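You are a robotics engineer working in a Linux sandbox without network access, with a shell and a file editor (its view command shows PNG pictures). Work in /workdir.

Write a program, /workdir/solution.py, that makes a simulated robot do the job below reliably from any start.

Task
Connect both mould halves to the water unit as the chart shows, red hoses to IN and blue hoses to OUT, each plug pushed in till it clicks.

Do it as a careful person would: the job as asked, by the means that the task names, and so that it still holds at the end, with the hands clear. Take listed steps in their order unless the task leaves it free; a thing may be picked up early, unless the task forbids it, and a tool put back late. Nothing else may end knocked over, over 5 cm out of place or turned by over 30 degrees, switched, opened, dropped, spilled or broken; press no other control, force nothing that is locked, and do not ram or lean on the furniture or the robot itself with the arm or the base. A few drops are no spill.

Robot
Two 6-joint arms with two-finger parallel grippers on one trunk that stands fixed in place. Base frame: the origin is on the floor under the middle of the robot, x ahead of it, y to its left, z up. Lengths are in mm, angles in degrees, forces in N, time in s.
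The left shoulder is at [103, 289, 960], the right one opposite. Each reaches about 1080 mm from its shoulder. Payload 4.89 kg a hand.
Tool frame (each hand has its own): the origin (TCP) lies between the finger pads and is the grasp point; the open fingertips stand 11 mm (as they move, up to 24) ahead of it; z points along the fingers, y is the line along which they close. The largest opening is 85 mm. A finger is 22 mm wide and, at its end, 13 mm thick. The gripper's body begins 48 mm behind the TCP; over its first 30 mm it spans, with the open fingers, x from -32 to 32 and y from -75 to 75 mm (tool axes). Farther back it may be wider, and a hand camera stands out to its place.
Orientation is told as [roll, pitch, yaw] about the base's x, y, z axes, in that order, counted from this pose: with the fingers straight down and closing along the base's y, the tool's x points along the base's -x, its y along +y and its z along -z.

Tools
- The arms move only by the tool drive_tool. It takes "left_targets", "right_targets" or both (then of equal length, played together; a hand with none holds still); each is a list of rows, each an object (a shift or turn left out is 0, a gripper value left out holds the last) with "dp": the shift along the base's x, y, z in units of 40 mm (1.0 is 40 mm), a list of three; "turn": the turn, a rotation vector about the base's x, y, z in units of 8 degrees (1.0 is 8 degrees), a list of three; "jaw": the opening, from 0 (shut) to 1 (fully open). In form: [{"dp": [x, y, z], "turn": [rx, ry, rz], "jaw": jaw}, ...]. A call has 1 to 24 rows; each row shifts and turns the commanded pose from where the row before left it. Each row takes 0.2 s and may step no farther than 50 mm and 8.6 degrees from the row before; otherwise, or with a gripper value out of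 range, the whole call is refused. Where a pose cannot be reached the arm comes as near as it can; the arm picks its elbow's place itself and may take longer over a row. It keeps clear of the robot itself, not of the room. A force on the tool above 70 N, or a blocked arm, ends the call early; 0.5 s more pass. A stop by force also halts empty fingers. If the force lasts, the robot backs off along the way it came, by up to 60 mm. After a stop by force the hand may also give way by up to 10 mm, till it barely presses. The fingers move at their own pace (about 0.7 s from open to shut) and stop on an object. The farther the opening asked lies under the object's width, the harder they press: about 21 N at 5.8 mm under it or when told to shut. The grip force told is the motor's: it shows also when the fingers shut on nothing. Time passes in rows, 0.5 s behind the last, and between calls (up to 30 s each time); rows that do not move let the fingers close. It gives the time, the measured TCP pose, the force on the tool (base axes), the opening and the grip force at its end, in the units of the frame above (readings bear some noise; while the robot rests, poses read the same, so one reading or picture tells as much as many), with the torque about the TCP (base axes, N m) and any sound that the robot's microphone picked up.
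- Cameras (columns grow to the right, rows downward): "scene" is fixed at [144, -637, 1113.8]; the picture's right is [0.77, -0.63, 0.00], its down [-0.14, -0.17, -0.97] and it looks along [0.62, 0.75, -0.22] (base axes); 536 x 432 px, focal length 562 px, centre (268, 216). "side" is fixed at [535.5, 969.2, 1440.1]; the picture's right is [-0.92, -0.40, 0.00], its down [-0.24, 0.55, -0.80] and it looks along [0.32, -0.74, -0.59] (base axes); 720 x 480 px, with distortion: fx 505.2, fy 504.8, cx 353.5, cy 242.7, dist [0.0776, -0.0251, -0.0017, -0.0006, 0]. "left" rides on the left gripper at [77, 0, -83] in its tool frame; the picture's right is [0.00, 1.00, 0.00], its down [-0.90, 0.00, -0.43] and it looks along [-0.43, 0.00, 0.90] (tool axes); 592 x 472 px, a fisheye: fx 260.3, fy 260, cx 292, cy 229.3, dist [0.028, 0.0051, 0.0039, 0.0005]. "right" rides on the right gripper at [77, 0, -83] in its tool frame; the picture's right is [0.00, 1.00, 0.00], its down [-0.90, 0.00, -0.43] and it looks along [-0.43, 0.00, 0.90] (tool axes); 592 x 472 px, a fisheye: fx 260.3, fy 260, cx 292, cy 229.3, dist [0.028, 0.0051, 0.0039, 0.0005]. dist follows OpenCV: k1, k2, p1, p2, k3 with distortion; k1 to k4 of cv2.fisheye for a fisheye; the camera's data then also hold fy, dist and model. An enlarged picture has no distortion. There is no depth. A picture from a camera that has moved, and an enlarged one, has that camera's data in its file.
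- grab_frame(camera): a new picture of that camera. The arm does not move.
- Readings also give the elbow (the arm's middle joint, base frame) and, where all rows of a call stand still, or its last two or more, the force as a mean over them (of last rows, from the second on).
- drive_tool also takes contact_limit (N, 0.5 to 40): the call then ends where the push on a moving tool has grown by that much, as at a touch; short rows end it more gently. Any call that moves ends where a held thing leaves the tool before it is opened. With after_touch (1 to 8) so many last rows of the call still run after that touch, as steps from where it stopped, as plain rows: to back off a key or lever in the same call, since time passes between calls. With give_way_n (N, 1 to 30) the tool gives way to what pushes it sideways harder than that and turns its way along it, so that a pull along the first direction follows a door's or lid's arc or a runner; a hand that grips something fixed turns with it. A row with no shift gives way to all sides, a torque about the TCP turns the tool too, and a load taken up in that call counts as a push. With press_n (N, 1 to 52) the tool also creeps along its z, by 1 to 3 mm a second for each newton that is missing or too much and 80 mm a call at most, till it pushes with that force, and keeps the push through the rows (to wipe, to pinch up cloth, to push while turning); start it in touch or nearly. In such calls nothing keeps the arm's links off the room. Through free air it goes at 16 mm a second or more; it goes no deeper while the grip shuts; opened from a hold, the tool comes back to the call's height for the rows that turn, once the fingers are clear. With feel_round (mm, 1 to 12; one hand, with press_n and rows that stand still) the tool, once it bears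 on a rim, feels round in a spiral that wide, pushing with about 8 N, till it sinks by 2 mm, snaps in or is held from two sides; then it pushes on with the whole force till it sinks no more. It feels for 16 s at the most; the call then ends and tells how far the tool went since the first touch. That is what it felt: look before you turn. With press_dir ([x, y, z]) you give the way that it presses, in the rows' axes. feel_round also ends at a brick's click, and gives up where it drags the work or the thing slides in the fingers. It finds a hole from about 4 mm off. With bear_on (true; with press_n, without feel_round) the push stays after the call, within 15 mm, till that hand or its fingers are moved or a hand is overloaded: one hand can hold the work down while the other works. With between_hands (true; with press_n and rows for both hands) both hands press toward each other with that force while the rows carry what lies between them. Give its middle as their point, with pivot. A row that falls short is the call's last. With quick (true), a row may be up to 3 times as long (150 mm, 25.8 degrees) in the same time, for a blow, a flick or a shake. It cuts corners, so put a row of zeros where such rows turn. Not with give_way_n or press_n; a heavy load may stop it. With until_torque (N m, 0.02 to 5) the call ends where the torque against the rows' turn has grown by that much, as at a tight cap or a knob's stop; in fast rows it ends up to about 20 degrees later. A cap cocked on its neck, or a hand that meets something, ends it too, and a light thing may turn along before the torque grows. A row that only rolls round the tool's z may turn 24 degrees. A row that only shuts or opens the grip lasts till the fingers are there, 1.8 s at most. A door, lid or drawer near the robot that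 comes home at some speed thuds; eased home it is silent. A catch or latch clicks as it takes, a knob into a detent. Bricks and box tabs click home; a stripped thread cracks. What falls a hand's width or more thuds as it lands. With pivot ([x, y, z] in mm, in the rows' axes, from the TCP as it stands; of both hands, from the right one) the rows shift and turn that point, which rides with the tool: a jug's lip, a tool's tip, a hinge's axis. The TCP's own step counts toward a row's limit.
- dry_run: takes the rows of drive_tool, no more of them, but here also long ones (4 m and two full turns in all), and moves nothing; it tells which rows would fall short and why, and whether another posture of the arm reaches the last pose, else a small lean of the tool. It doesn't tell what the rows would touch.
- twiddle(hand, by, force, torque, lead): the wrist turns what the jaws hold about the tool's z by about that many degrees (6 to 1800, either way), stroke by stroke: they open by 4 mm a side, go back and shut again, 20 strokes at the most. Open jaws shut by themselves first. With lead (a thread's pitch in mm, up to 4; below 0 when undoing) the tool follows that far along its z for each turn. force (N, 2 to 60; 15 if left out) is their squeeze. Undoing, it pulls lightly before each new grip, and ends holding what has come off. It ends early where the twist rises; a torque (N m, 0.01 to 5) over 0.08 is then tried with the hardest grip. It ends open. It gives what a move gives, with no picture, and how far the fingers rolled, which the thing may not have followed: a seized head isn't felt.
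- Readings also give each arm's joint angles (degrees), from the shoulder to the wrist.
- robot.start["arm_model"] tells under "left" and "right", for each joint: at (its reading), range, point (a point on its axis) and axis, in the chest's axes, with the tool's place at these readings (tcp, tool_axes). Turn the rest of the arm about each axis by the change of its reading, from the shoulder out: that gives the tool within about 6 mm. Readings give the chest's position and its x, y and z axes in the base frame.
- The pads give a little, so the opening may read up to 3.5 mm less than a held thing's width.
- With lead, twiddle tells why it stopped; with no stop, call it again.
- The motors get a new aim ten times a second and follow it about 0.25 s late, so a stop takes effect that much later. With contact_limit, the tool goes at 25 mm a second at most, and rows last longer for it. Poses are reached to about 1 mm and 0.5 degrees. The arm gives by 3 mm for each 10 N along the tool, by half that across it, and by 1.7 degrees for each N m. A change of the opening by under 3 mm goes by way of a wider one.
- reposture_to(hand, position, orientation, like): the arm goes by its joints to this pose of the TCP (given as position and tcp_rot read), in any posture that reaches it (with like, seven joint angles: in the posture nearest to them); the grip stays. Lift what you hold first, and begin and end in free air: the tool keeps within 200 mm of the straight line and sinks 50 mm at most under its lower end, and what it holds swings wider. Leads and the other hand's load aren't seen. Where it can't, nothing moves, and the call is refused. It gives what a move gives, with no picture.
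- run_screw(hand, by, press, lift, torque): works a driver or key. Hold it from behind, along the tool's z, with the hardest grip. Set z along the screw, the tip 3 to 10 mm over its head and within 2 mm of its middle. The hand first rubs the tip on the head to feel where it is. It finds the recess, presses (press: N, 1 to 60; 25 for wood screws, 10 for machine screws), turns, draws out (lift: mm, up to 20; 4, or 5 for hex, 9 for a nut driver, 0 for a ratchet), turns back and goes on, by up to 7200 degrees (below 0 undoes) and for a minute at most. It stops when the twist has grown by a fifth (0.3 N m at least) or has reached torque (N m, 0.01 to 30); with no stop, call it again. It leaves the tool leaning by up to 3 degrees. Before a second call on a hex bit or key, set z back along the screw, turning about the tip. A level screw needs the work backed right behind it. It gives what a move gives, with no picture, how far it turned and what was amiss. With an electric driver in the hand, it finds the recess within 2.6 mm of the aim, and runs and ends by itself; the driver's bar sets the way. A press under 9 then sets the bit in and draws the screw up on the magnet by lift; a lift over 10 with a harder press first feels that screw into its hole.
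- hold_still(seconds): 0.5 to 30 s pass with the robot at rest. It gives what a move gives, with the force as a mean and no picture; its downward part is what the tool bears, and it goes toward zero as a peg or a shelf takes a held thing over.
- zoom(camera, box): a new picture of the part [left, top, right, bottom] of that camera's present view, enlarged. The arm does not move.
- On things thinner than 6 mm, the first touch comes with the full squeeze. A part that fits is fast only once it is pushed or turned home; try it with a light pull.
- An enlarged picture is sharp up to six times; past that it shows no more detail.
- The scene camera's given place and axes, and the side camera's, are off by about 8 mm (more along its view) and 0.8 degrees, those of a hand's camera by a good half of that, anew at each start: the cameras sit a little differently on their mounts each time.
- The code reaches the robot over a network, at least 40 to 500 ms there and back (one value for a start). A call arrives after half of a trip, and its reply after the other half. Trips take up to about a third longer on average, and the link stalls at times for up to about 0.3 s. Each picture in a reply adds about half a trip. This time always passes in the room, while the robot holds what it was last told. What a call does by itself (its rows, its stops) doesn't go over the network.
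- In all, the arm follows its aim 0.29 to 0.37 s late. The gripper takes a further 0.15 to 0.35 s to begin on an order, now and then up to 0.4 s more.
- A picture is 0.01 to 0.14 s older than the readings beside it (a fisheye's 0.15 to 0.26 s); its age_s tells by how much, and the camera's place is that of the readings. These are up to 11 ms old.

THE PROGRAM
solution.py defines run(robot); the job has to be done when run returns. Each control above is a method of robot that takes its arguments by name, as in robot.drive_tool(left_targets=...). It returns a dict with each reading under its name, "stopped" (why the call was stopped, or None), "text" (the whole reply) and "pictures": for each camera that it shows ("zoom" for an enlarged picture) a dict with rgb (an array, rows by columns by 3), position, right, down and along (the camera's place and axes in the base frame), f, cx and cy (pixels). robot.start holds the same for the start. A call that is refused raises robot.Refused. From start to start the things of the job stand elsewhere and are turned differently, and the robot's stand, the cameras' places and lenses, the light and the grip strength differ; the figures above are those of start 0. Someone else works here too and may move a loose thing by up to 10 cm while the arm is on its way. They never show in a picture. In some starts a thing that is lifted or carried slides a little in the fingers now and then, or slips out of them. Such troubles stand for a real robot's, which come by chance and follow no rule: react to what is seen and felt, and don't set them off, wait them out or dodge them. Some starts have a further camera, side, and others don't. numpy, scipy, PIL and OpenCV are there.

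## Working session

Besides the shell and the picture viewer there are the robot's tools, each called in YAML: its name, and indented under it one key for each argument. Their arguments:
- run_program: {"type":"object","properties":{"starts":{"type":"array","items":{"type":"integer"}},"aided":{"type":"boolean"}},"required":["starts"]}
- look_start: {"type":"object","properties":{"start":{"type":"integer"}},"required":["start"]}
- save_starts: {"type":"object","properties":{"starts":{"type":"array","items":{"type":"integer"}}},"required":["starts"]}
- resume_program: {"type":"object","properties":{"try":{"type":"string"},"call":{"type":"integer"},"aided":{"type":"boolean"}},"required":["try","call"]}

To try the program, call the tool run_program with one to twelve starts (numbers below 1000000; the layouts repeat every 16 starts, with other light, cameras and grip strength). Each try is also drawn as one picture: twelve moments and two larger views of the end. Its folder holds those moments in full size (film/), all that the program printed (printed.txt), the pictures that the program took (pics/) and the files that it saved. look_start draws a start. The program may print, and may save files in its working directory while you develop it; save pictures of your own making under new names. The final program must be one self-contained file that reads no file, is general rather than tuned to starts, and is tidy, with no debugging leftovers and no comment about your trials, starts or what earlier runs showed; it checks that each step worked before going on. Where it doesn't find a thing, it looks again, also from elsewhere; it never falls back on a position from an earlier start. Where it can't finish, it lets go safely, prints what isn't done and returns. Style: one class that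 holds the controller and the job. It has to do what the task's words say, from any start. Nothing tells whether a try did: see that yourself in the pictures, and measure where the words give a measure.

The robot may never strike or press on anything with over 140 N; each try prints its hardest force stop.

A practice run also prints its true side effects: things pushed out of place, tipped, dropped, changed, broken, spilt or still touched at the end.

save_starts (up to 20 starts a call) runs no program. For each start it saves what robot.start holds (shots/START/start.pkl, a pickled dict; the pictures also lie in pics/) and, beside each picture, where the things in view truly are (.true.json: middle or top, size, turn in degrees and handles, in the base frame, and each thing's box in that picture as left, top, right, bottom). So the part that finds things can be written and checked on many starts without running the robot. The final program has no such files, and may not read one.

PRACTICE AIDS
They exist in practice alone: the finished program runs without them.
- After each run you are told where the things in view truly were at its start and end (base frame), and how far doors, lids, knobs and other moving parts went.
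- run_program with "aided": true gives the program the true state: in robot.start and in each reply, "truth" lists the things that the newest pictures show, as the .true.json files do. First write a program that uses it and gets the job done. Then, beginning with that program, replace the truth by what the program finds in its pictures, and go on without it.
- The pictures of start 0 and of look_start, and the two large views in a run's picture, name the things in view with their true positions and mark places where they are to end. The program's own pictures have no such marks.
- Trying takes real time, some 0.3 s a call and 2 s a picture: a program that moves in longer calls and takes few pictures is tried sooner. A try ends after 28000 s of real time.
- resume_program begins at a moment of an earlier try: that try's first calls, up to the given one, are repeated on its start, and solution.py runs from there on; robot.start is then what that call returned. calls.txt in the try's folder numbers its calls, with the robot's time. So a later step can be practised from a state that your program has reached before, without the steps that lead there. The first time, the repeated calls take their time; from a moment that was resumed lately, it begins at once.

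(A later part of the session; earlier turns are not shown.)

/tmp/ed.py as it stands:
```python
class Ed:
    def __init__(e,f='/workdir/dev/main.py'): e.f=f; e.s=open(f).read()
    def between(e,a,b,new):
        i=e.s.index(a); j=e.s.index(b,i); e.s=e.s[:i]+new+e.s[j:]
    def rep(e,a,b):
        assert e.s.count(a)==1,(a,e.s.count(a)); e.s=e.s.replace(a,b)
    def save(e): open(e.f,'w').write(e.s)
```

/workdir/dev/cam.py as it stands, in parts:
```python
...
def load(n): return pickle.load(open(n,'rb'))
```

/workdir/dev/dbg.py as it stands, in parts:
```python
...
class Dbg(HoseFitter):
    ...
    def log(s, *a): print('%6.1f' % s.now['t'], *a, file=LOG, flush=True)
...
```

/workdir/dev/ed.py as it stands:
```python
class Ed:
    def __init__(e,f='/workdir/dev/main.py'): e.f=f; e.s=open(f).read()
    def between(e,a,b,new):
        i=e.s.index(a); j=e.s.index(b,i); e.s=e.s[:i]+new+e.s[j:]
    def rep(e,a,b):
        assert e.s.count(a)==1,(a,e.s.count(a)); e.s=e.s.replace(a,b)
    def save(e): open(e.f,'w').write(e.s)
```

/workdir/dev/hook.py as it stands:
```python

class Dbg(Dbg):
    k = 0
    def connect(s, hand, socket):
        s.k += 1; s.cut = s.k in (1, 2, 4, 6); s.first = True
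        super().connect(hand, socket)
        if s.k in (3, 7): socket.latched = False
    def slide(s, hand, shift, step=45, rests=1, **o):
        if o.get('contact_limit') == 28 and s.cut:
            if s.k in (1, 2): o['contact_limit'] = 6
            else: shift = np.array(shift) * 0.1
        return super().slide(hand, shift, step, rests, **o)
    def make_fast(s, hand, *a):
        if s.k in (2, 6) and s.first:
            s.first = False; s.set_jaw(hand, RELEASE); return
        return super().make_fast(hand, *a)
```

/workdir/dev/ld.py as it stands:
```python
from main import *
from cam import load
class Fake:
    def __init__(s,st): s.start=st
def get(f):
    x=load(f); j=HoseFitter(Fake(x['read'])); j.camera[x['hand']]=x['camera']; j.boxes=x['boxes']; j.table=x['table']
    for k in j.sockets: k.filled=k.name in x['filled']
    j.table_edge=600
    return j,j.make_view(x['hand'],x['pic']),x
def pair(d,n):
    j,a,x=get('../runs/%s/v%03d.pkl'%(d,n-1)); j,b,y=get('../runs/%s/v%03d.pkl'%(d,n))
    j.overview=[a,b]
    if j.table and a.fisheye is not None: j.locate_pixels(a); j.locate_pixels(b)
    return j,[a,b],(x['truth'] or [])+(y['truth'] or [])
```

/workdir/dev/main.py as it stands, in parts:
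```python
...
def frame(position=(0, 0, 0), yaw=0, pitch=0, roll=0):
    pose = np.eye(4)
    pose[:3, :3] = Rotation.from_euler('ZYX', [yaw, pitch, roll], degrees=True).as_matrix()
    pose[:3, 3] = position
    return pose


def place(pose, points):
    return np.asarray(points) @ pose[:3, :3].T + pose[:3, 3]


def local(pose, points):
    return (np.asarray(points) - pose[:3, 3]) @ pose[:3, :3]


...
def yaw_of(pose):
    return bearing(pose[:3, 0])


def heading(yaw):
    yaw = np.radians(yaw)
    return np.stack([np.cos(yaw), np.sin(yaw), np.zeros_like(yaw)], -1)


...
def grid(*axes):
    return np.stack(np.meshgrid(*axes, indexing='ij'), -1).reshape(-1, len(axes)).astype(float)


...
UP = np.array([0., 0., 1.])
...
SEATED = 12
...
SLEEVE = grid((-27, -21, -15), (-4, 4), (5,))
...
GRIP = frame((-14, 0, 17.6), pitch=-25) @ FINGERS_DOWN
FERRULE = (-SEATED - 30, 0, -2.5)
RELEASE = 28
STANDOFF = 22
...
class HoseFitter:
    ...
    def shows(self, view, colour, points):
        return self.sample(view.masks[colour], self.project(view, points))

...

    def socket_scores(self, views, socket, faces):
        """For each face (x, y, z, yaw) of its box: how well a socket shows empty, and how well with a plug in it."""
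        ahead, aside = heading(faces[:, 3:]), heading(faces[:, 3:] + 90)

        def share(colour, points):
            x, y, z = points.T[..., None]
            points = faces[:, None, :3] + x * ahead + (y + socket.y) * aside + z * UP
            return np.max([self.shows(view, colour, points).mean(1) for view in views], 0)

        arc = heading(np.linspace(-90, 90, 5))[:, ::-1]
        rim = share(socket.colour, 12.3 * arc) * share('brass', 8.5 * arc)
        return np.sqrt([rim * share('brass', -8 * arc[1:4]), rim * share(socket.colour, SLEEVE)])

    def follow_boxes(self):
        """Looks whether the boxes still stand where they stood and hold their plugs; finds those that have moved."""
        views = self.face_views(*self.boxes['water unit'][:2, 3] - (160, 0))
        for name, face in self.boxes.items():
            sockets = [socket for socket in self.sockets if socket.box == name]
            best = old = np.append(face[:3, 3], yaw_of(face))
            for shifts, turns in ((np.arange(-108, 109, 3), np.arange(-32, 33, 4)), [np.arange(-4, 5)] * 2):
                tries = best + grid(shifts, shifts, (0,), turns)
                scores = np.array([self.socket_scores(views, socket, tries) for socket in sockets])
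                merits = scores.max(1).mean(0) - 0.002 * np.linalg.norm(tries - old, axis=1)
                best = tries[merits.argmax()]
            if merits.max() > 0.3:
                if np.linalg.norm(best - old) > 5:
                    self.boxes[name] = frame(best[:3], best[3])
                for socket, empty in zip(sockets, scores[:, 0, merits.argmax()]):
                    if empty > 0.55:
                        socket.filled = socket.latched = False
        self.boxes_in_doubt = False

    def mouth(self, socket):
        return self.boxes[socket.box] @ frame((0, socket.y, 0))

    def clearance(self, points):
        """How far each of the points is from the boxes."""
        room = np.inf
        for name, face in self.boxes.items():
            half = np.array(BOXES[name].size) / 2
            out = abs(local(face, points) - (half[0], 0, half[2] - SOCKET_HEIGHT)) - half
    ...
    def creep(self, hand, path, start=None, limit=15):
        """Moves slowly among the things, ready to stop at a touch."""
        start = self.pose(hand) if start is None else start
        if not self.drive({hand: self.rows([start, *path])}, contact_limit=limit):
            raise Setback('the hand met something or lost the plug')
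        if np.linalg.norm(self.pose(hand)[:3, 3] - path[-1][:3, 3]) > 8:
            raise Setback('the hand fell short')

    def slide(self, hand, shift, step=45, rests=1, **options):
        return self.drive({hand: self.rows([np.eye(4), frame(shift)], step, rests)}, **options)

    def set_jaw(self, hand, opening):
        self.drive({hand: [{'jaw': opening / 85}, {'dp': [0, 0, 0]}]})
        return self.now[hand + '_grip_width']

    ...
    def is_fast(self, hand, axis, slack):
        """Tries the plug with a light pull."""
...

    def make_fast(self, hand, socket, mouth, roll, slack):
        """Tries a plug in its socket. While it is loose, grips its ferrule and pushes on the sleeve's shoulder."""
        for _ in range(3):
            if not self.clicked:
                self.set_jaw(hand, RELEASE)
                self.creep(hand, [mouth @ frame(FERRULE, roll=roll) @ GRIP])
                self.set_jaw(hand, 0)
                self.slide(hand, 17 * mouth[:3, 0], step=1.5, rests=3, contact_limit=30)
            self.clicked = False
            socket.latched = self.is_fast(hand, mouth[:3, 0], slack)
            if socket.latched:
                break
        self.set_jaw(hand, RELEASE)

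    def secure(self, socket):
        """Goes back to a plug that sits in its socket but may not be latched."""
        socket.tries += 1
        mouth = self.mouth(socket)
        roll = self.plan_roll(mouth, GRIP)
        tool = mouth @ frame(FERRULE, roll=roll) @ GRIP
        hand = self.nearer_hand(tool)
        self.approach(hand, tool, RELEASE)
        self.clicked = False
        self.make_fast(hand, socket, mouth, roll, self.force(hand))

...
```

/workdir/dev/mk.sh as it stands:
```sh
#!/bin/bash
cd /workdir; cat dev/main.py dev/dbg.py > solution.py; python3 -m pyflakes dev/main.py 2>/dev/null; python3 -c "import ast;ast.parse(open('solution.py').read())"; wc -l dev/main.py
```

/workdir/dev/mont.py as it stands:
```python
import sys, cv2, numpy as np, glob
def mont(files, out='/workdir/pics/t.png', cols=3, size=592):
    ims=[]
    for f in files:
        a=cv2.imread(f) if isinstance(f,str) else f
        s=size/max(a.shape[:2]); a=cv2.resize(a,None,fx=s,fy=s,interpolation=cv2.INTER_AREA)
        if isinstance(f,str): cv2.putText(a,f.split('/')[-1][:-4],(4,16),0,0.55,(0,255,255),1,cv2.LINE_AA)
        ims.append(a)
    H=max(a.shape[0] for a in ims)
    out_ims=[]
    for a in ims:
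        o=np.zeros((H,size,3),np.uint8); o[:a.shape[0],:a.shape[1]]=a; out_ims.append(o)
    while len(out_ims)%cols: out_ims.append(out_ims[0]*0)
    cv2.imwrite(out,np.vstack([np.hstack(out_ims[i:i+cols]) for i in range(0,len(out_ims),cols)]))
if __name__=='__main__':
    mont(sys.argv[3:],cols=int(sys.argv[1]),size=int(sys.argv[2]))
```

```bash
cd /workdir; awk '$1>=40 && $1<=215' runs/017_start45/log.txt | grep -vE 'hover|regrasp| ring|held' | cut -c1-175 | sed 's/the force on the tool changed.*/F/' | head -64
```

```text
  41.6    drv l 2 15 [813.8, 218.3, 788.6] [10.9, -25.2, -4.6] F [0.5, 0.2, -0.6] w 18.1 30.1 
  41.6  roll 5
  46.8    drv l 16 7 [842.9, 219.4, 789.0] [5.5, -25.7, -1.9] F [-5.4, -1.7, -0.9] w 18.1 29.9 
  46.8  enter depth 5.6
  48.4    drv l 15 6 [845.1, 219.5, 788.8] [5.2, -25.5, -2.0] F [0.4, -2.7, 0.0] w 18.1 30.1 stopped in row 4 (left hand): F
  48.4  press_home
  50.1    drv l 2  [843.8, 220.9, 788.4] [5.5, -26.0, -2.0] F [-0.6, -0.3, -0.6] w 27.8 0.1 
  52.1    drv l 2 15 [825.4, 220.4, 788.4] [5.7, -24.8, -2.5] F [-0.2, -0.1, 0.3] w 27.8 0.0 
  53.8    drv l 2  [821.8, 218.1, 789.7] [5.8, -24.6, -2.5] F [-7.3, 1.5, 5.3] w 9.4 29.7 
  56.5    drv l 15 30 [824.9, 219.5, 791.6] [5.9, -23.4, -2.4] F [1.1, 0.4, 5.1] w 8.4 30.2 stopped in row 10 (left hand): F
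  58.5    drv l 5  [823.5, 218.8, 793.2] [6.0, -23.7, -2.5] F [6.0, 0.3, 5.3] w 7.9 30.2 
  60.2    drv l 4  [823.8, 220.0, 791.7] [5.9, -23.7, -2.5] F [7.1, 0.2, 4.4] w 7.9 29.9 
  60.2  fast True clicked False
  62.3    drv l 2  [823.6, 219.9, 791.9] [6.0, -23.8, -2.7] F [-0.7, -0.8, -0.7] w 27.9 0.0 
  68.8    drv l 4 10 [800.7, 216.0, 919.7] [6.1, -22.9, -2.7] F [-0.5, -0.9, -0.6] w 27.9 0.0 
  72.3 jobs v011 SUPPLY A [[644, 134, -62, 99], [696, 527, 42, 100]] | SUPPLY B [[837, -6, 68, 97], [954, -385, -36, 89]] | OUT A [[752, 486, 56, 96]] | RETURN B [[712, 111, 7
  72.3 CHOSE left blue way C at [749.0, 480.6] yaw 56 lean [-25.0, -0.0] open 28 room 29.6 merit 26.0 True
  86.7    drv l 4 15 [747.1, 472.5, 810.5] [-0.1, -24.9, 55.8] F [-0.5, -0.2, -0.4] w 27.4 0.0 
  90.2    drv l 3 8 [745.9, 470.8, 773.6] [0.1, -25.4, 56.2] F [0.4, -0.6, -0.2] w 27.4 0.1 
  93.2    drv l 8 4 [745.8, 472.6, 766.6] [0.1, -25.4, 56.2] F [0.1, 0.2, 0.1] w 27.4 0.2 
  95.1    drv l 2  [745.8, 472.6, 767.0] [0.1, -25.4, 56.2] F [0.5, 0.1, 0.6] w 16.8 29.9 
  95.1  connect OUT A
 106.6    drv l 10 15 [791.5, 305.1, 789.5] [0.2, -24.7, 9.0] F [-1.3, 0.9, -0.4] w 16.8 30.2 
 111.3    drv l 16 7 [815.0, 306.7, 789.2] [-0.3, -26.6, 8.2] F [0.5, 0.8, -0.7] w 16.8 30.2 stopped in row 12 (left hand): F
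 111.3  enter depth 0.6
 113.0    drv l 4  [794.5, 303.7, 789.2] [-0.3, -26.5, 8.2] F [-1.0, 1.0, -0.3] w 16.8 30.0 
 118.8    drv l 16 7 [822.6, 310.3, 791.1] [0.0, -25.5, 8.3] F [-4.6, -1.7, -0.3] w 16.8 30.0 
 118.8  enter depth 8.2
 120.5    drv l 13 6 [824.3, 310.0, 791.4] [0.1, -25.2, 8.2] F [-0.3, 0.3, -0.5] w 16.8 29.6 stopped in row 5 (left hand): F
 122.2    drv l 2  [824.2, 309.9, 791.2] [0.3, -25.9, 8.4] F [0.1, -0.1, 0.2] w 28.0 0.2 
 128.7    drv l 4 10 [805.3, 308.3, 922.4] [0.3, -25.9, 8.4] F [-0.1, -0.6, -0.4] w 28.0 0.0 
 132.2 jobs v016 SUPPLY A [[645, 133, -60, 100], [696, 525, 46, 99]] | SUPPLY B [[837, -7, 68, 98], [954, -385, -36, 87]] | RETURN B [[712, 110, 70, 90], [814, -214, -36, 96]]
 132.2 SECURE OUT A
 144.8    drv l 4 15 [795.6, 304.9, 831.7] [-0.2, -25.1, 9.3] F [0.4, -0.2, -0.1] w 28.1 0.1 
 144.8  press_home
 146.1    drv l 2  [795.6, 304.9, 831.8] [-0.2, -25.1, 9.3] F [-0.1, -0.3, 0.0] w 28.1 0.0 
 149.0    drv l 3 15 [801.1, 307.4, 786.6] [0.4, -25.1, 9.2] F [-0.1, -0.2, -0.2] w 28.1 0.1 
 150.8    drv l 2  [800.7, 307.1, 786.4] [0.5, -25.1, 8.8] F [-1.1, -1.5, -0.3] w 11.2 29.4 
 154.1    drv l 15 30 [807.8, 306.9, 787.0] [0.8, -23.4, 8.9] F [-2.5, 0.6, 2.1] w 11.0 29.6 stopped in row 13 (left hand): F
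 156.0    drv l 5  [807.4, 307.1, 787.1] [0.8, -24.0, 8.9] F [9.2, 1.9, -0.1] w 11.0 30.2 
 156.0  fast True clicked False
 158.1    drv l 2  [807.5, 307.2, 787.1] [0.8, -24.0, 8.8] F [0.2, -0.7, -0.5] w 27.8 0.0 
 164.8    drv l 4 10 [785.0, 302.9, 923.1] [1.0, -23.7, 8.8] F [1.0, 0.6, 0.0] w 27.8 0.1 
 168.3 jobs v018 SUPPLY A [[646, 132, -60, 100], [697, 525, 46, 99]] | SUPPLY B [[837, -7, 68, 98], [953, -385, -38, 88]] | RETURN B [[713, 110, 68, 93], [814, -214, -34, 98]]
 168.3 CHOSE left blue way C at [710.3, 104.6] yaw 68 lean [-25.0, 0.0] open 28 room 100.2 merit 26.0 True
 181.6    drv l 4 15 [704.7, 95.4, 812.4] [-0.2, -24.9, 68.3] F [-0.3, -0.1, 0.4] w 28.0 0.1 
 185.1    drv l 3 8 [709.1, 103.0, 773.7] [0.4, -24.9, 69.2] F [-0.4, 0.8, 0.5] w 28.0 0.0 
 188.2    drv l 8 4 [712.4, 104.8, 767.3] [0.4, -24.9, 69.2] F [0.1, -0.2, 0.4] w 28.0 0.0 
 190.1    drv l 2  [712.4, 104.8, 767.4] [0.4, -24.9, 69.2] F [-0.9, -0.1, -1.3] w 17.9 29.7 
 190.1  connect RETURN B
 199.1    drv l 13 15 [814.8, 57.5, 788.4] [-0.3, -25.0, -0.1] F [-0.3, 0.2, -0.7] w 17.9 29.1 
 200.9    drv l 2 15 [814.8, 59.5, 788.2] [0.2, -26.1, -0.4] F [0.1, -0.6, -0.6] w 17.9 30.3 
 204.8    drv l 16 7 [836.9, 59.0, 789.0] [0.2, -25.3, -0.3] F [-0.8, -0.6, 0.4] w 17.9 30.0 stopped in row 10 (left hand): F
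 204.8  enter depth 0.5
 206.5    drv l 4  [816.3, 58.6, 787.6] [0.2, -25.2, -0.3] F [-0.2, 0.3, -0.5] w 17.9 29.6 
 211.7    drv l 16 7 [843.7, 59.0, 790.1] [-0.3, -25.3, -0.1] F [-3.8, -0.3, 0.5] w 17.9 29.9 
 211.7  enter depth 6.6
```

```bash
cd /workdir; for s in 33 45 42; do echo == $s; grep -E 'jobs|SHIFT|SETB|follow|SECURE|pop|connect|fast' runs/017_start$s/log.txt | cut -c1-150 | sed -n '9,44p' | sed 's/Setback//; s/ \+/ /g'; done
```

```text
== 33
 177.3 SECURE OUT B
 202.9 fast True clicked False
 214.6 jobs v021 SUPPLY A [[686, 111, -54, 100], [678, 501, 54, 99]] | SUPPLY B [[749, 52, 64, 87], [802, -340, -44, 93]] | RETURN A [[768, 224, -42, 
 234.9 connect RETURN A
 253.1 fast True clicked False
 265.3 jobs v025 SUPPLY A [[687, 108, -50, 100], [679, 501, 54, 99]] | SUPPLY B [[750, 49, 64, 90], [802, -338, -46, 91]] | OUT A [[748, 480, 52, 98]]
 265.3 SECURE RETURN A
 292.0 fast True clicked False
 304.0 jobs v027 SUPPLY A [[687, 109, -50, 100], [679, 501, 52, 99]] | SUPPLY B [[750, 51, 64, 87], [803, -336, -44, 93]] | OUT A [[747, 480, 54, 98]]
 325.1 connect OUT A
 351.2 fast True clicked False
 363.4 jobs v031 SUPPLY A [[685, 109, -54, 100], [678, 500, 54, 99]] | SUPPLY B [[749, 50, 60, 85], [803, -339, -44, 94]]
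 363.4 SHIFT [40.0, 80.0, 0.0] 0.0
 406.7 jobs v034 SUPPLY A [[685, 108, -52, 100], [677, 500, 54, 100]] | SUPPLY B [[786, 131, 64, 96], [805, -281, -62, 96]]
 426.7 connect SUPPLY B
 444.4 fast True clicked False
 456.4 jobs v038 SUPPLY A [[685, 108, -52, 100], [678, 500, 52, 100]] | IN B [[766, -201, -48, 97]]
 474.8 connect IN B
 502.7 jobs v042 SUPPLY A [[686, 109, -52, 100], [678, 500, 52, 100]]
 502.7 SECURE IN B
 524.6 fast True clicked False
 536.3 jobs v044 SUPPLY A [[686, 108, -52, 100], [678, 501, 54, 99]]
 547.5 SETBACK ('there is no room for the fingers')
 561.0 follow 49 {'water unit': [866.8, 137.0, 773.7, -1.3]} .XX..XXX
 572.6 jobs v051 SUPPLY A [[687, 109, -50, 99], [678, 502, 56, 98]] | SUPPLY B [[858, 130, 0, 68]]
 583.3 SETBACK ('the hand met something or lost the plug')
 593.9 follow 55 {} .XX..XXX
 605.6 jobs v057 SUPPLY A [[686, 108, -52, 100], [679, 501, 52, 98]] | SUPPLY B [[856, 130, 0, 69]]
 605.6 SHIFT [-98.2, -23.1, 0.0] 45.0
 628.6 SETBACK ('the hand met something or lost the plug')
 643.4 follow 62 {} .XX..XXX
 643.4 jobs v060 SUPPLY A [[685, 108, -54, 100], [677, 500, 52, 100]] | SUPPLY B [[856, 126, 2, 82]]
 659.2 SETBACK ('the hand met something or lost the plug')
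 668.6 follow 66 {'mould B': [877.4, -88.7, 773.4, -5.7]} .X...XXX
 680.7 jobs v068 SUPPLY A [[688, 111, -52, 98], [680, 503, 52, 97]] | SUPPLY B [[852, 130, 2, 75]] | RETURN A [[857, 245, 2, 46]]
 680.7 SHIFT [-91.5, -11.6, 0.0] -55.0
== 45
 168.3 jobs v018 SUPPLY A [[646, 132, -60, 100], [697, 525, 46, 99]] | SUPPLY B [[837, -7, 68, 98], [953, -385, -38, 88]] | RETURN B [[713, 110, 68, 9
 190.1 connect RETURN B
 218.1 fast True clicked False
 230.3 jobs v024 SUPPLY A [[643, 133, -58, 99], [694, 526, 44, 99]] | SUPPLY B [[837, -7, 68, 98], [953, -384, -36, 85]] | OUT B [[777, -200, -46, 96]
 230.3 SECURE RETURN B
 253.8 fast True clicked False
 266.7 jobs v026 SUPPLY A [[645, 136, -62, 99], [696, 526, 46, 99]] | SUPPLY B [[837, -7, 68, 98], [955, -386, -38, 91]] | OUT B [[777, -201, -46, 97]
 286.9 connect OUT B
 318.5 fast True clicked False
 330.2 jobs v030 SUPPLY A [[646, 137, -62, 99], [698, 528, 46, 99]] | SUPPLY B [[837, -8, 70, 96], [954, -387, -36, 89]]
 330.2 SHIFT [-20.0, -100.0, 0.0] 0.0
 373.8 jobs v033 SUPPLY A [[645, 135, -60, 99], [696, 526, 46, 99]] | SUPPLY B [[818, -107, 68, 95], [987, -431, -10, 86]]
 393.1 connect SUPPLY B
 395.7 SETBACK ('the hand met something or lost the plug')
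 410.0 follow 38 {} .X...XX.
 423.6 jobs v040 SUPPLY A [[646, 134, -60, 95], [696, 527, 44, 99]] | SUPPLY B [[813, -104, 72, 95], [985, -428, -12, 88]] | RETURN A [[868, 206, 0, 7
 435.9 SETBACK ('the hose is no longer where it was seen')
 450.0 follow 45 {} .X...XX.
 464.0 jobs v047 SUPPLY A [[643, 133, -60, 96], [696, 527, 46, 95]] | SUPPLY B [[811, -105, 70, 96], [985, -430, -10, 88]] | RETURN A [[867, 205, 2, 7
 464.0 SHIFT [-86.1, -32.6, 0.0] -55.0
 476.8 SETBACK ('the hose is no longer where it was seen')
 489.5 follow 52 {} .X...XX.
 501.7 jobs v054 SUPPLY A [[644, 134, -62, 97], [696, 527, 46, 98]] | SUPPLY B [[812, -105, 70, 97], [983, -430, -12, 90]] | RETURN A [[867, 206, 0, 7
 515.0 SETBACK ('the hose is no longer where it was seen')
 529.1 follow 59 {} .X...XX.
 541.6 jobs v061 SUPPLY A [[645, 135, -60, 96], [695, 527, 46, 96]] | SUPPLY B [[814, -106, 68, 96], [986, -430, -12, 89]] | RETURN A [[866, 207, 0, 7
 541.6 SHIFT [-84.6, -32.0, 0.0] -55.0
 555.3 SETBACK ('the hose is no longer where it was seen')
 568.1 follow 66 {} .X...XX.
 580.7 jobs v068 SUPPLY A [[646, 136, -62, 94], [697, 527, 44, 98]] | SUPPLY B [[813, -105, 70, 97], [986, -429, -10, 90]] | RETURN A [[867, 208, 2, 7
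 593.7 SETBACK ('the hose is no longer where it was seen')
 607.7 follow 73 {'mould B': [902.0, -89.3, 772.6, -6.6]} .X...XX.
 622.9 follow 77 {} .X...XX.
 622.9 jobs v075 SUPPLY A [[643, 135, -60, 96], [694, 528, 44, 98]] | SUPPLY B [[811, -105, 70, 96], [983, -428, -12, 87]] | RETURN A [[865, 207, 2, 7
 650.1 connect SUPPLY B
 693.1 follow 86 {'mould B': [908.0, -91.3, 772.6, -6.6]} .X...XX.
== 42
 165.8 jobs v021 SUPPLY A [[652, 237, -64, 100], [734, 620, 42, 99]] | SUPPLY B [[765, 251, 48, 95], [726, -140, -56, 99]] | RETURN B [[817, 165, 54, 
 186.0 connect RETURN B
 215.3 fast True clicked False
 227.2 jobs v028 SUPPLY A [[652, 238, -68, 100], [735, 623, 40, 100]] | SUPPLY B [[764, 251, 46, 98], [725, -140, -60, 99]] | OUT B [[748, -101, -52, 
 227.2 SECURE RETURN B
 248.9 fast True clicked False
 261.4 jobs v030 SUPPLY A [[652, 239, -64, 100], [734, 622, 40, 100]] | SUPPLY B [[765, 252, 48, 94], [727, -142, -60, 99]] | OUT B [[749, -103, -56, 
 281.2 connect OUT B
 308.7 fast True clicked False
 320.9 jobs v034 SUPPLY A [[652, 239, -66, 99], [735, 622, 40, 100]] | SUPPLY B [[765, 253, 50, 94], [726, -141, -58, 100]]
 340.0 connect SUPPLY B
 357.4 fast True clicked False
 369.6 jobs v039 SUPPLY A [[652, 239, -64, 100], [735, 622, 40, 99]] | IN B [[709, -102, -64, 100]]
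 388.4 connect IN B
 417.9 jobs v044 SUPPLY A [[651, 239, -66, 99], [734, 621, 38, 100]]
 417.9 SECURE IN B
 441.0 fast False clicked False
 456.0 fast False clicked False
 467.4 fast False clicked False
 481.5 follow 48 {} .XX..XX.
 497.3 jobs v052 SUPPLY A [[653, 239, -68, 99], [735, 623, 40, 99]] | SUPPLY B [[844, 238, 16, 0], [779, -84, -44, 100]]
 497.3 SHIFT [-60.0, 0.0, 0.0] 20.0
 510.1 SETBACK ('there is no room for the fingers')
 522.0 follow 57 {} .XX..XX.
 536.7 jobs v061 SUPPLY A [[651, 238, -64, 100], [734, 622, 42, 100]] | SUPPLY B [[846, 239, 18, 0], [781, -85, -46, 97]]
 536.7 SHIFT [-60.0, -20.0, 0.0] 20.0
 558.3 SETBACK ('the hand met something or lost the plug')
 573.3 follow 66 {} .XX..XX.
 587.9 jobs v070 SUPPLY A [[653, 240, -66, 99], [736, 621, 40, 100]] | SUPPLY B [[850, 241, 16, 0], [776, -85, -46, 98]]
 587.9 SHIFT [-60.0, -20.0, 0.0] 20.0
 611.4 SETBACK ('the hand met something or lost the plug')
 626.1 follow 75 {} .XX..XX.
 626.1 jobs v073 SUPPLY A [[652, 240, -66, 100], [734, 624, 38, 100]] | SUPPLY B [[850, 225, 6, 94], [776, -87, -44, 98]]
 644.4 SETBACK ('the hose is no longer where it was seen')
 657.2 follow 80 {} .XX..XX.
 657.2 jobs v078 SUPPLY A [[652, 239, -66, 100], [734, 623, 38, 99]] | SUPPLY B [[851, 226, 2, 95], [775, -87, -44, 99]]
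```

```bash
cd /workdir/dev; python3 - <<'E'
from ld import *
from mont import mont
ims=[]
for d,n in (('017_start45',38),('017_start33',49),('017_start42',48)):
    j,V,tr=pair(d,n)
    print(d,[(t['centre']) for t in tr if t['name']=='water unit'][:1],{k:np.round(v[:3,3]).tolist() for k,v in j.boxes.items()},
      [np.round(j.socket_scores(V,s,np.append(j.boxes[s.box][:3,3],yaw_of(j.boxes[s.box]))[None])[:,0]*10).astype(int).tolist() for s in j.sockets])
    for k in (n-1,n): ims.append(load('../runs/%s/v%03d.pkl'%(d,k))['pic']['rgb'][:400,:,::-1].copy())
mont(ims,cols=3,size=560)
E
awk '$1>=405 && $1<=470' ../runs/017_start42/log.txt | grep -vE 'hover|regrasp| ring|held|jobs' | cut -c1-140 | sed 's/the force on the tool changed.*/F/' | head -34
```

```text
017_start45 [[963.0, 139.0, 805.0]] {'mould A': [846.0, 370.0, 771.0], 'water unit': [877.0, 138.0, 769.0], 'mould B': [908.0, -90.0, 773.0]} [[9, 4], [0, 7], [4, 5], [9, 2], [9, 4], [4, 7], [0, 4], [8, 3]]
017_start33 [[948.0, 140.0, 805.0]] {'mould A': [829.0, 381.0, 774.0], 'water unit': [862.0, 138.0, 774.0], 'mould B': [882.0, -89.0, 773.0]} [[9, 4], [0, 8], [1, 4], [7, 3], [4, 8], [0, 6], [0, 5], [1, 9]]
017_start42 [[948.0, 240.0, 805.0]] {'mould A': [863.0, 481.0, 773.0], 'water unit': [862.0, 240.0, 772.0], 'mould B': [856.0, 14.0, 776.0]} [[9, 5], [0, 6], [0, 7], [8, 3], [4, 8], [3, 5], [0, 6], [8, 5]]
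 405.9    drv l 5 28 [825.3, 13.0, 790.5] [0.2, -26.0, -4.1] F [-3.2, 1.8, 4.0] w 17.1 23.4 
 407.8    drv l 2  [825.2, 13.0, 790.4] [0.1, -26.1, -4.2] F [-0.7, 0.7, -0.3] w 28.2 0.1 
 414.2    drv l 4 10 [804.7, 12.4, 926.0] [0.1, -26.1, -4.2] F [0.6, -0.5, 0.1] w 28.2 0.0 
 417.9 SECURE IN B
 427.7    drv l 4 15 [801.0, 10.9, 836.8] [-0.2, -24.8, -4.9] F [0.6, 0.1, -1.0] w 28.0 0.0 
 427.7  press_home
 428.8    drv l 2  [801.0, 10.8, 836.9] [-0.2, -24.8, -4.9] F [0.2, 0.0, 0.6] w 28.0 0.0 
 431.6    drv l 3 15 [798.8, 15.0, 789.1] [0.2, -25.0, -5.1] F [-0.3, -0.7, -0.6] w 28.0 0.1 
 433.1    drv l 2  [799.0, 15.1, 789.6] [0.2, -25.2, -5.2] F [-1.5, -1.7, 1.3] w 7.6 24.1 
 436.2    drv l 15 30 [802.8, 13.9, 786.9] [0.4, -23.6, -5.3] F [-2.2, -0.7, 2.8] w 8.2 24.1 stopped in row 13 (left hand): the force on the
 439.3    drv l 5  [797.0, 15.1, 789.1] [0.0, -24.0, -5.4] F [1.4, -0.3, 2.8] w 0.0 18.6 
 441.0    drv l 5  [793.3, 16.3, 788.9] [0.1, -24.0, -5.4] F [1.6, -0.1, 2.2] w 0.0 18.8 
 441.0  fast False clicked False
 442.4    drv l 2  [794.0, 15.3, 787.4] [0.0, -24.0, -5.4] F [-0.2, 0.0, 0.6] w 28.1 0.0 
 443.6    drv l 2 15 [799.3, 13.9, 790.4] [0.2, -24.9, -4.9] F [0.5, -0.2, -0.6] w 28.1 0.0 
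 445.3    drv l 2  [799.3, 14.0, 790.6] [0.2, -24.9, -4.8] F [-0.5, 0.2, 0.1] w 4.7 23.4 
 448.1    drv l 15 30 [801.4, 13.1, 790.9] [0.2, -23.9, -4.9] F [-6.7, 0.1, 1.3] w 5.4 22.6 stopped in row 11 (left hand): the force on the 
 450.0    drv l 6  [800.4, 14.2, 791.3] [0.0, -25.1, -4.8] F [3.5, -1.7, 1.5] w 4.6 24.4 
 451.5    drv l 4  [797.8, 15.8, 792.3] [0.2, -25.2, -4.9] F [5.9, -0.4, 1.4] w 4.6 23.4 
 453.0    drv l 4  [797.1, 14.7, 791.0] [0.2, -25.2, -4.9] F [5.0, -1.2, 0.7] w 4.6 23.8 
 454.4    drv l 4  [796.6, 14.2, 791.5] [0.3, -25.2, -4.9] F [5.2, -0.4, 0.1] w 4.6 23.8 
 456.0    drv l 4  [792.8, 14.8, 790.3] [0.2, -24.9, -4.9] F [-0.6, 0.6, -0.2] w 4.6 23.7 
 456.0  fast False clicked False
 457.4    drv l 2  [792.8, 14.8, 790.3] [0.2, -24.9, -4.9] F [0.1, 0.4, -0.2] w 27.7 0.2 
 458.6    drv l 2 15 [799.5, 16.2, 792.6] [0.1, -24.9, -5.4] F [-0.5, 0.9, 0.0] w 27.7 0.1 
 460.3    drv l 2  [799.5, 16.1, 792.6] [0.1, -24.9, -5.4] F [-0.8, -1.2, -0.2] w 0.0 19.2 
 464.0    drv l 15 30 [817.2, 14.1, 792.0] [0.1, -24.9, -5.4] F [-0.7, -0.4, 0.5] w 0.0 20.2 
 465.7    drv l 5  [813.0, 14.3, 792.8] [0.1, -24.9, -5.4] F [0.4, -0.5, -0.2] w 0.0 19.5 
 467.4    drv l 5  [810.6, 13.6, 791.1] [0.1, -24.9, -5.4] F [-0.4, 0.4, 0.2] w 0.0 19.2 
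 467.4  fast False clicked False
 468.9    drv l 2  [810.3, 13.8, 790.9] [0.1, -24.9, -5.4] F [-0.1, 0.6, -0.3] w 28.1 0.0 
```

View /workdir/pics/t.png

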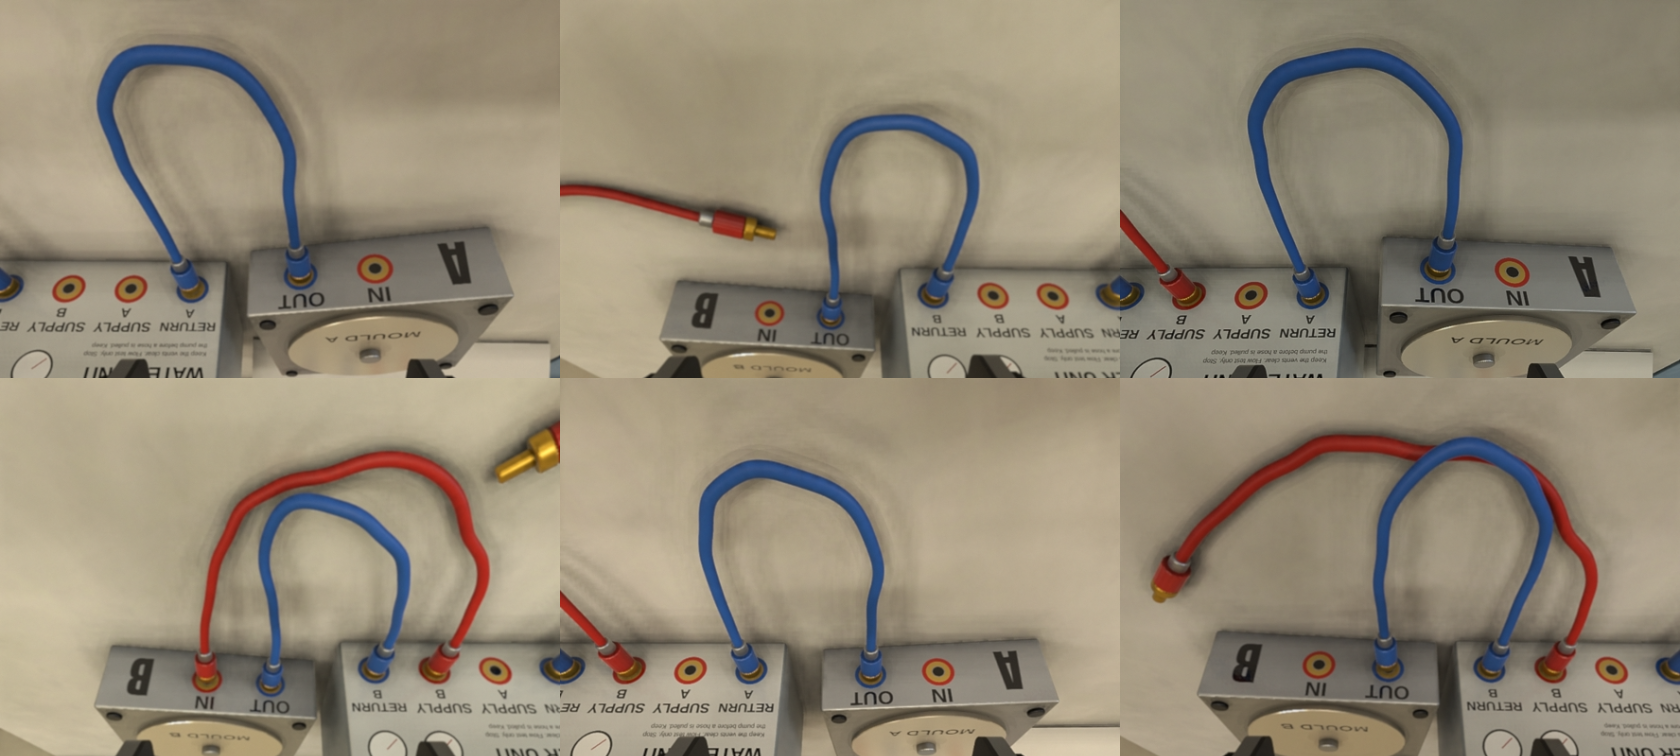

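```bash
cd /workdir/dev; python3 - <<'E'
from ed import Ed
e=Ed()
e.between("    def socket_scores(","    def mouth(self",'''    def socket_scores(self, views, socket, faces):
        """How well a socket shows if its box stands at each of the faces (x, y, z, yaw): empty, and with a plug."""
        ahead, aside = heading(faces[:, 3:]), heading(faces[:, 3:] + 90)
        view = min(views, key=lambda view: abs(view.eye[1] - self.mouth(socket)[1, 3]))

        def share(colour, points):
            x, y, z = points.T[..., None]
            return self.shows(view, colour, faces[:, None, :3] + x * ahead + (y + socket.y) * aside + z * UP).mean(1)

        arc = heading(np.linspace(-80, 80, 5))[:, ::-1]
        top = share(socket.colour, 12.3 * arc) * share('brass', 8.5 * arc)
        bottom = share(socket.colour, -12.3 * arc) * share('brass', -8 * arc) ** 2
        return np.sqrt(top * bottom), np.sqrt(top * share(socket.colour, SLEEVE))

    def follow_boxes(self):
        """Looks whether the boxes still stand where they stood and hold their plugs; finds those that have moved."""
        views = self.face_views(*self.boxes['water unit'][:2, 3] - (160, 0))
        for name, face in self.boxes.items():
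            sockets = [socket for socket in self.sockets if socket.box == name]

            def search(start, shifts, turns):
                tries = start + grid(shifts, shifts, (0,), turns)
                scores = [self.socket_scores(views, socket, tries) for socket in sockets]
                merits = np.mean([np.maximum(full, empty / 2) if socket.filled else empty
                                  for socket, (empty, full) in zip(sockets, scores)], 0)
                return tries[merits.argmax()], merits.max()

            near = np.arange(-3, 4)
            old = np.append(face[:3, 3], yaw_of(face))
            best, merit = search(old, near, near[2:5])
            if merit < 0.65:
                rough, _ = search(old, np.arange(-108, 109, 3), np.arange(-32, 33, 4))
                other, other_merit = search(rough, near, near)
                if other_merit > max(merit + 0.1, 0.4):
                    best, self.boxes[name] = other, frame(other[:3], other[3])
            for socket in sockets:
                if not self.holds_plug(socket) and self.socket_scores(views, socket, best[None])[0][0] > 0.4:
                    socket.filled = socket.latched = False
        self.boxes_in_doubt = False

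''')
e.between("    def make_fast(","    def secure(",'''    def make_fast(self, hand, socket, mouth, roll, slack):
        """Tries a plug in its socket. While it is loose, the fingers straddle its ferrule and push on its sleeve."""
        for _ in range(3):
            if not self.clicked:
                self.set_jaw(hand, RELEASE)
                self.creep(hand, [mouth @ frame(AT_FERRULE, roll=roll) @ GRIP])
                self.set_jaw(hand, 9)
                self.slide(hand, 28 * mouth[:3, 0], step=1.5, rests=3, contact_limit=30)
                self.set_jaw(hand, RELEASE)
                self.creep(hand, [mouth @ frame(AT_SLEEVE, roll=roll) @ GRIP])
                self.set_jaw(hand, 0)
            socket.latched = self.is_fast(hand, mouth[:3, 0], slack)
            if socket.latched:
                break
            self.clicked = False
        self.set_jaw(hand, RELEASE)

''')
e.rep("tool = mouth @ frame(FERRULE, roll=roll) @ GRIP","tool = mouth @ frame(AT_FERRULE, roll=roll) @ GRIP")
e.rep("FERRULE = (-SEATED - 30, 0, -2.5)\n","AT_SLEEVE = (-SEATED - 4, 0, -3)\nAT_FERRULE = (-SEATED - 35, 0, -5)\n")
e.save()
E
cat > t10.py <<'E'
import sys,time,re
from ld import *
class J(HoseFitter):
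    def face_views(s,x,y): return s.V
    def holds_plug(s,k): return False
rng=np.random.default_rng(0)
def test(d,n,pert):
    j,views,truth=pair(d,n); j.__class__=J; j.V=views
    T={}
    for name,f in j.boxes.items():
        c=place(f,(85,0,0)); t=min([t for t in truth if t['name'] in('mould half','water unit')],key=lambda t:np.linalg.norm(np.array(t['centre'][:2])-c[:2]))
        T[name]=frame((*t['centre'][:2],772),t['yaw']+90)@frame((-85,0,0))
    for s in j.sockets:
        m=place(T[s.box],(-12,s.y,0)); s.filled=any(np.linalg.norm(np.array(t['centre'])-m)<8 for t in truth if 'plug' in t['name'])
    was=''.join('x' if s.filled else 'o' for s in j.sockets)
    if pert:
        for name in j.boxes:
            a=rng.uniform(0,360); j.boxes[name]=frame(heading(a)*rng.uniform(0,100))@j.boxes[name]@frame(yaw=rng.uniform(-25,25))
    old=dict(j.boxes)
    t=time.time(); j.follow_boxes()
    print(d[4:],n,pert,'%.0fs'%(time.time()-t),*[('*' if f is not old[k] else '')+str(np.round([*local(T[k],f[:3,3])[:2],yaw_of(f)-yaw_of(T[k])]).astype(int).tolist()) for k,f in j.boxes.items()],was,''.join('x' if s.filled else 'o' for s in j.sockets),
      *['%d/%d'%tuple(np.round(np.array(j.socket_scores(views,s,np.append(j.boxes[s.box][:3,3],yaw_of(j.boxes[s.box]))[None]))[:,0]*10)) for s in j.sockets])
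for p in (0,1): test('016_start1',93,p)
for d in sys.argv[1:]:
    ns=[int(n) for n in re.findall(r'follow (\d+)',open('../runs/%s/log.txt'%d).read())]
    for n in (ns[0],ns[len(ns)//2],ns[-1]):
        for p in (0,1): test(d,n,p)
E
python3 t10.py 017_start33 017_start45 017_start42
```

```text
start1 93 0 3s [-1, -2, 0] *[3, 0, 1] [-2, 0, 0] oxxoooxo oxxoooxo 9/6 1/8 0/8 9/4 9/1 9/4 0/4 7/4
start1 93 1 5s *[-4, 0, 1] *[3, 0, 1] *[-2, 1, 0] oxxoooxo oxxoooxo 10/5 1/9 0/9 9/5 9/0 8/5 0/7 10/5
start33 49 0 4s [1, -1, 1] [-1, -2, 0] [-2, 0, -1] oxxoxxxx oxxoxxxx 8/4 0/8 0/5 1/1 2/8 0/4 0/5 3/10
start33 49 1 6s *[3, -1, 1] *[1, -2, -3] *[-3, 1, 0] oxxoxxxx oxxoxxxx 10/6 1/9 1/7 5/4 3/8 0/6 0/7 4/10
start33 73 0 0s [1, -1, 1] [4, -3, -1] [-7, -1, 1] oxxoxxxx oxxoxxxx 9/5 1/7 0/3 2/2 1/3 0/2 0/2 1/4
start33 73 1 5s *[0, -1, -1] *[0, 1, 0] *[-2, 0, 1] oxxoxxxx oxxoxxxx 10/6 1/9 1/9 9/5 3/8 1/4 0/7 4/10
start33 160 0 0s [1, -1, 1] [0, 1, -3] [-2, 1, 1] xxxxoxxx xxxxoxxx 2/8 0/7 0/4 0/5 2/2 0/3 0/6 4/9
start33 160 1 5s *[4, -1, -1] *[0, -1, -3] *[-4, 1, 1] xxxxoxxx xxxxoxxx 4/10 1/9 0/7 1/6 9/4 0/7 0/7 4/10
start45 38 0 0s [-3, 0, 0] [-1, -2, 1] [-3, -2, 0] oxxooxxo oxxooxxo 8/4 0/8 0/4 2/1 7/4 0/7 0/4 7/3
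start45 38 1 5s *[-1, 0, 1] *[2, -1, 0] *[-4, -2, 2] oxxooxxo oxxooxxo 10/4 0/8 2/8 9/4 7/4 1/7 0/6 8/4
start45 145 0 0s [-3, 0, 0] [-1, -2, 1] [-2, -3, 1] xxxxoxxo xxxxoxxo 2/10 0/8 0/3 1/5 4/6 0/7 0/5 7/4
start45 145 1 5s *[-2, 0, 1] *[2, -1, 0] *[-4, -3, 2] xxxxoxxo xxxxoxxo 2/10 0/8 2/8 4/9 6/4 0/5 0/6 8/3
start45 253 0 0s [3, 0, -2] [-1, -2, 1] [-2, -3, 1] xxxxxxxx xxxxxxxx 3/8 0/6 0/4 1/5 2/7 1/7 0/6 1/9
start45 253 1 5s *[1, 0, -2] *[2, -2, -1] *[-1, -3, 3] xxxxxxxx xxxxxxxx 3/10 0/8 1/7 3/9 4/9 1/7 0/6 2/10
start42 48 0 0s [-2, -1, 0] [-1, 0, 0] [-4, 0, -1] oxxoxxxo oxxoxxxo 9/5 0/6 1/7 6/3 1/6 0/5 2/6 7/5
start42 48 1 5s *[0, 1, -1] *[2, 1, 1] *[-5, 1, 0] oxxoxxxo oxxoxxxo 10/6 0/8 1/8 10/5 2/8 1/8 1/8 10/6
start42 117 0 2s [-2, -1, 0] [-1, 0, 0] [-9, 2, 1] xxxxoxxo xxxxoxxo 2/10 0/6 1/7 3/9 2/4 0/4 0/4 3/3
start42 117 1 4s *[-3, 0, -1] *[0, 1, 2] *[-4, 2, 1] xxxxoxxo xxxxoxxo 2/10 0/8 1/8 4/9 3/5 1/7 0/8 10/6
start42 163 0 0s [3, 0, -3] [-1, 0, 0] [-4, 1, 1] xxxxoxoo xxxxoxoo 1/5 0/5 1/6 1/7 1/2 0/4 2/2 3/4
start42 163 1 10s *[0, 1, -3] *[0, 2, 1] *[-6, 3, -2] xxxxoxoo xxxxoxoo 2/10 0/8 1/8 3/9 2/3 0/5 7/4 10/6
```

```bash
cd /workdir/dev; python3 - <<'E'
from ed import Ed
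e=Ed()
e.rep("""                if not self.holds_plug(socket) and self.socket_scores(views, socket, best[None])[0][0] > 0.4:
""","""                empty, full = self.socket_scores(views, socket, best[None])
                if empty > 0.6 * full + 0.1 and not self.holds_plug(socket):
""")
e.save()
E
./mk.sh; cat hook.py >> ../solution.py
```

```text
1067 dev/main.py
```

run_program:
  starts: [33,45,42]
  aided: true

```text
start 33: the program ran to its end; ended at 878 s after 316 calls; force stops 0; side effects: none; picture: runs/018_start33/film.png
truly, at the start (base frame, mm): red hose middle [622.0, 305.0, 745.0]; red hose plug middle [682.0, 108.0, 749.0], turned -141.0 degrees; red hose plug middle [675.0, 504.0, 749.0], turned -37.0 degrees; blue hose middle [759.0, 380.0, 745.0]; blue hose plug middle [808.0, 208.0, 749.0], turned -143.0 degrees; blue hose plug middle [811.0, 550.0, 749.0], turned -39.0 degrees; red hose middle [719.0, -155.0, 745.0]; red hose plug middle [744.0, 49.0, 749.0], turned -29.0 degrees; red hose plug middle [806.0, -342.0, 749.0], turned -133.0 degrees; blue hose middle [750.0, -51.0, 748.0]; blue hose plug middle [798.0, 122.0, 749.0], turned -37.0 degrees; blue hose plug middle [800.0, -220.0, 749.0], turned -142.0 degrees
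truly, at the end (base frame, mm): red hose middle [729.0, 275.0, 766.0]; red hose plug middle [851.0, 167.0, 772.0], turned -91.0 degrees; red hose plug middle [817.0, 388.0, 772.0], turned -95.0 degrees; blue hose middle [732.0, 268.0, 763.0]; blue hose plug middle [851.0, 220.0, 772.0], turned -88.0 degrees; blue hose plug middle [812.0, 328.0, 771.0], turned -96.0 degrees; red hose middle [753.0, 12.0, 756.0]; red hose plug middle [851.0, 113.0, 771.0], turned -90.0 degrees; red hose plug middle [872.0, -92.0, 771.0], turned -97.0 degrees; blue hose middle [764.0, 5.0, 768.0]; blue hose plug middle [851.0, 59.0, 772.0], turned -92.0 degrees; blue hose plug middle [879.0, -33.0, 772.0], turned -94.0 degrees; mould half middle [913.0, 375.0, 780.0], turned -95.0 degrees; mould half middle [969.0, -99.0, 780.0], turned -97.0 degrees; water unit middle [948.0, 140.0, 805.0], turned -90.0 degrees; hose chart middle [1164.0, 447.0, 873.0], turned -94.0 degrees
shoulder; secure; shoulder; secure; shoulder; shoulder; shift; secure; shoulder; moved; secure; shoulder; Trying again, as the plug did not go in
All eight plugs are clicked in.
t=877 pics=72 tries=15

start 45: the program ran to its end; ended at 809 s after 282 calls; force stops 0; side effects: none; picture: runs/018_start45/film.png
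truly, at the start (base frame, mm): red hose middle [616.0, 337.0, 745.0]; red hose plug middle [647.0, 134.0, 749.0], turned -149.0 degrees; red hose plug middle [698.0, 526.0, 749.0], turned -46.0 degrees; blue hose middle [760.0, 388.0, 745.0]; blue hose plug middle [801.0, 214.0, 749.0], turned -145.0 degrees; blue hose plug middle [819.0, 556.0, 749.0], turned -41.0 degrees; red hose middle [845.0, -207.0, 745.0]; red hose plug middle [839.0, -2.0, 749.0], turned -21.0 degrees; red hose plug middle [957.0, -381.0, 749.0], turned -125.0 degrees; blue hose middle [717.0, -62.0, 745.0]; blue hose plug middle [714.0, 116.0, 749.0], turned -21.0 degrees; blue hose plug middle [816.0, -210.0, 749.0], turned -125.0 degrees; mould half middle [932.0, 383.0, 780.0], turned -81.0 degrees
truly, at the end (base frame, mm): red hose middle [742.0, 259.0, 757.0]; red hose plug middle [864.0, 166.0, 771.0], turned -90.0 degrees; red hose plug middle [835.0, 373.0, 772.0], turned -82.0 degrees; blue hose middle [753.0, 255.0, 765.0]; blue hose plug middle [865.0, 220.0, 772.0], turned -88.0 degrees; blue hose plug middle [844.0, 314.0, 772.0], turned -83.0 degrees; red hose middle [775.0, 12.0, 758.0]; red hose plug middle [864.0, 113.0, 772.0], turned -90.0 degrees; red hose plug middle [898.0, -92.0, 772.0], turned -97.0 degrees; blue hose middle [784.0, 8.0, 765.0]; blue hose plug middle [864.0, 59.0, 772.0], turned -92.0 degrees; blue hose plug middle [906.0, -33.0, 772.0], turned -95.0 degrees; mould half middle [932.0, 383.0, 780.0], turned -81.0 degrees; mould half middle [995.0, -100.0, 780.0], turned -98.0 degrees; water unit middle [962.0, 139.0, 805.0], turned -90.0 degrees; hose chart middle [1169.0, 464.0, 873.0], turned -93.0 degrees
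shoulder; secure; shoulder; Trying again, as the hand met something or lost the plug
shoulder; secure; shoulder; shift; secure; shoulder; All eight plugs are clicked in.
t=808 pics=67 tries=14

start 42: the program ran to its end; ended at 813 s after 308 calls; force stops 0; side effects: none; picture: runs/018_start42/film.png
truly, at the start (base frame, mm): red hose middle [639.0, 442.0, 745.0]; red hose plug middle [652.0, 237.0, 749.0], turned -154.0 degrees; red hose plug middle [736.0, 624.0, 749.0], turned -50.0 degrees; blue hose middle [831.0, 506.0, 745.0]; blue hose plug middle [826.0, 328.0, 749.0], turned -160.0 degrees; blue hose plug middle [932.0, 653.0, 749.0], turned -56.0 degrees; red hose middle [690.0, 59.0, 745.0]; red hose plug middle [766.0, 251.0, 749.0], turned -43.0 degrees; red hose plug middle [728.0, -144.0, 749.0], turned -147.0 degrees; blue hose middle [782.0, -9.0, 745.0]; blue hose plug middle [817.0, 165.0, 749.0], turned -33.0 degrees; blue hose plug middle [847.0, -175.0, 749.0], turned -137.0 degrees
truly, at the end (base frame, mm): red hose middle [745.0, 372.0, 759.0]; red hose plug middle [851.0, 267.0, 772.0], turned -90.0 degrees; red hose plug middle [853.0, 485.0, 771.0], turned -85.0 degrees; blue hose middle [753.0, 371.0, 766.0]; blue hose plug middle [851.0, 320.0, 772.0], turned -88.0 degrees; blue hose plug middle [858.0, 426.0, 772.0], turned -87.0 degrees; red hose middle [741.0, 116.0, 760.0]; red hose plug middle [851.0, 213.0, 772.0], turned -91.0 degrees; red hose plug middle [848.0, 10.0, 772.0], turned -94.0 degrees; blue hose middle [749.0, 117.0, 767.0]; blue hose plug middle [851.0, 159.0, 772.0], turned -92.0 degrees; blue hose plug middle [852.0, 70.0, 772.0], turned -92.0 degrees; mould half middle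 [945.0, 8.0, 780.0], turned -94.0 degrees; mould half middle [950.0, 489.0, 780.0], turned -85.0 degrees; water unit middle [948.0, 240.0, 805.0], turned -90.0 degrees
shoulder; secure; shoulder; secure; shoulder; shoulder; secure; shoulder; secure; shoulder; All eight plugs are clicked in.
t=812 pics=63 tries=14
```

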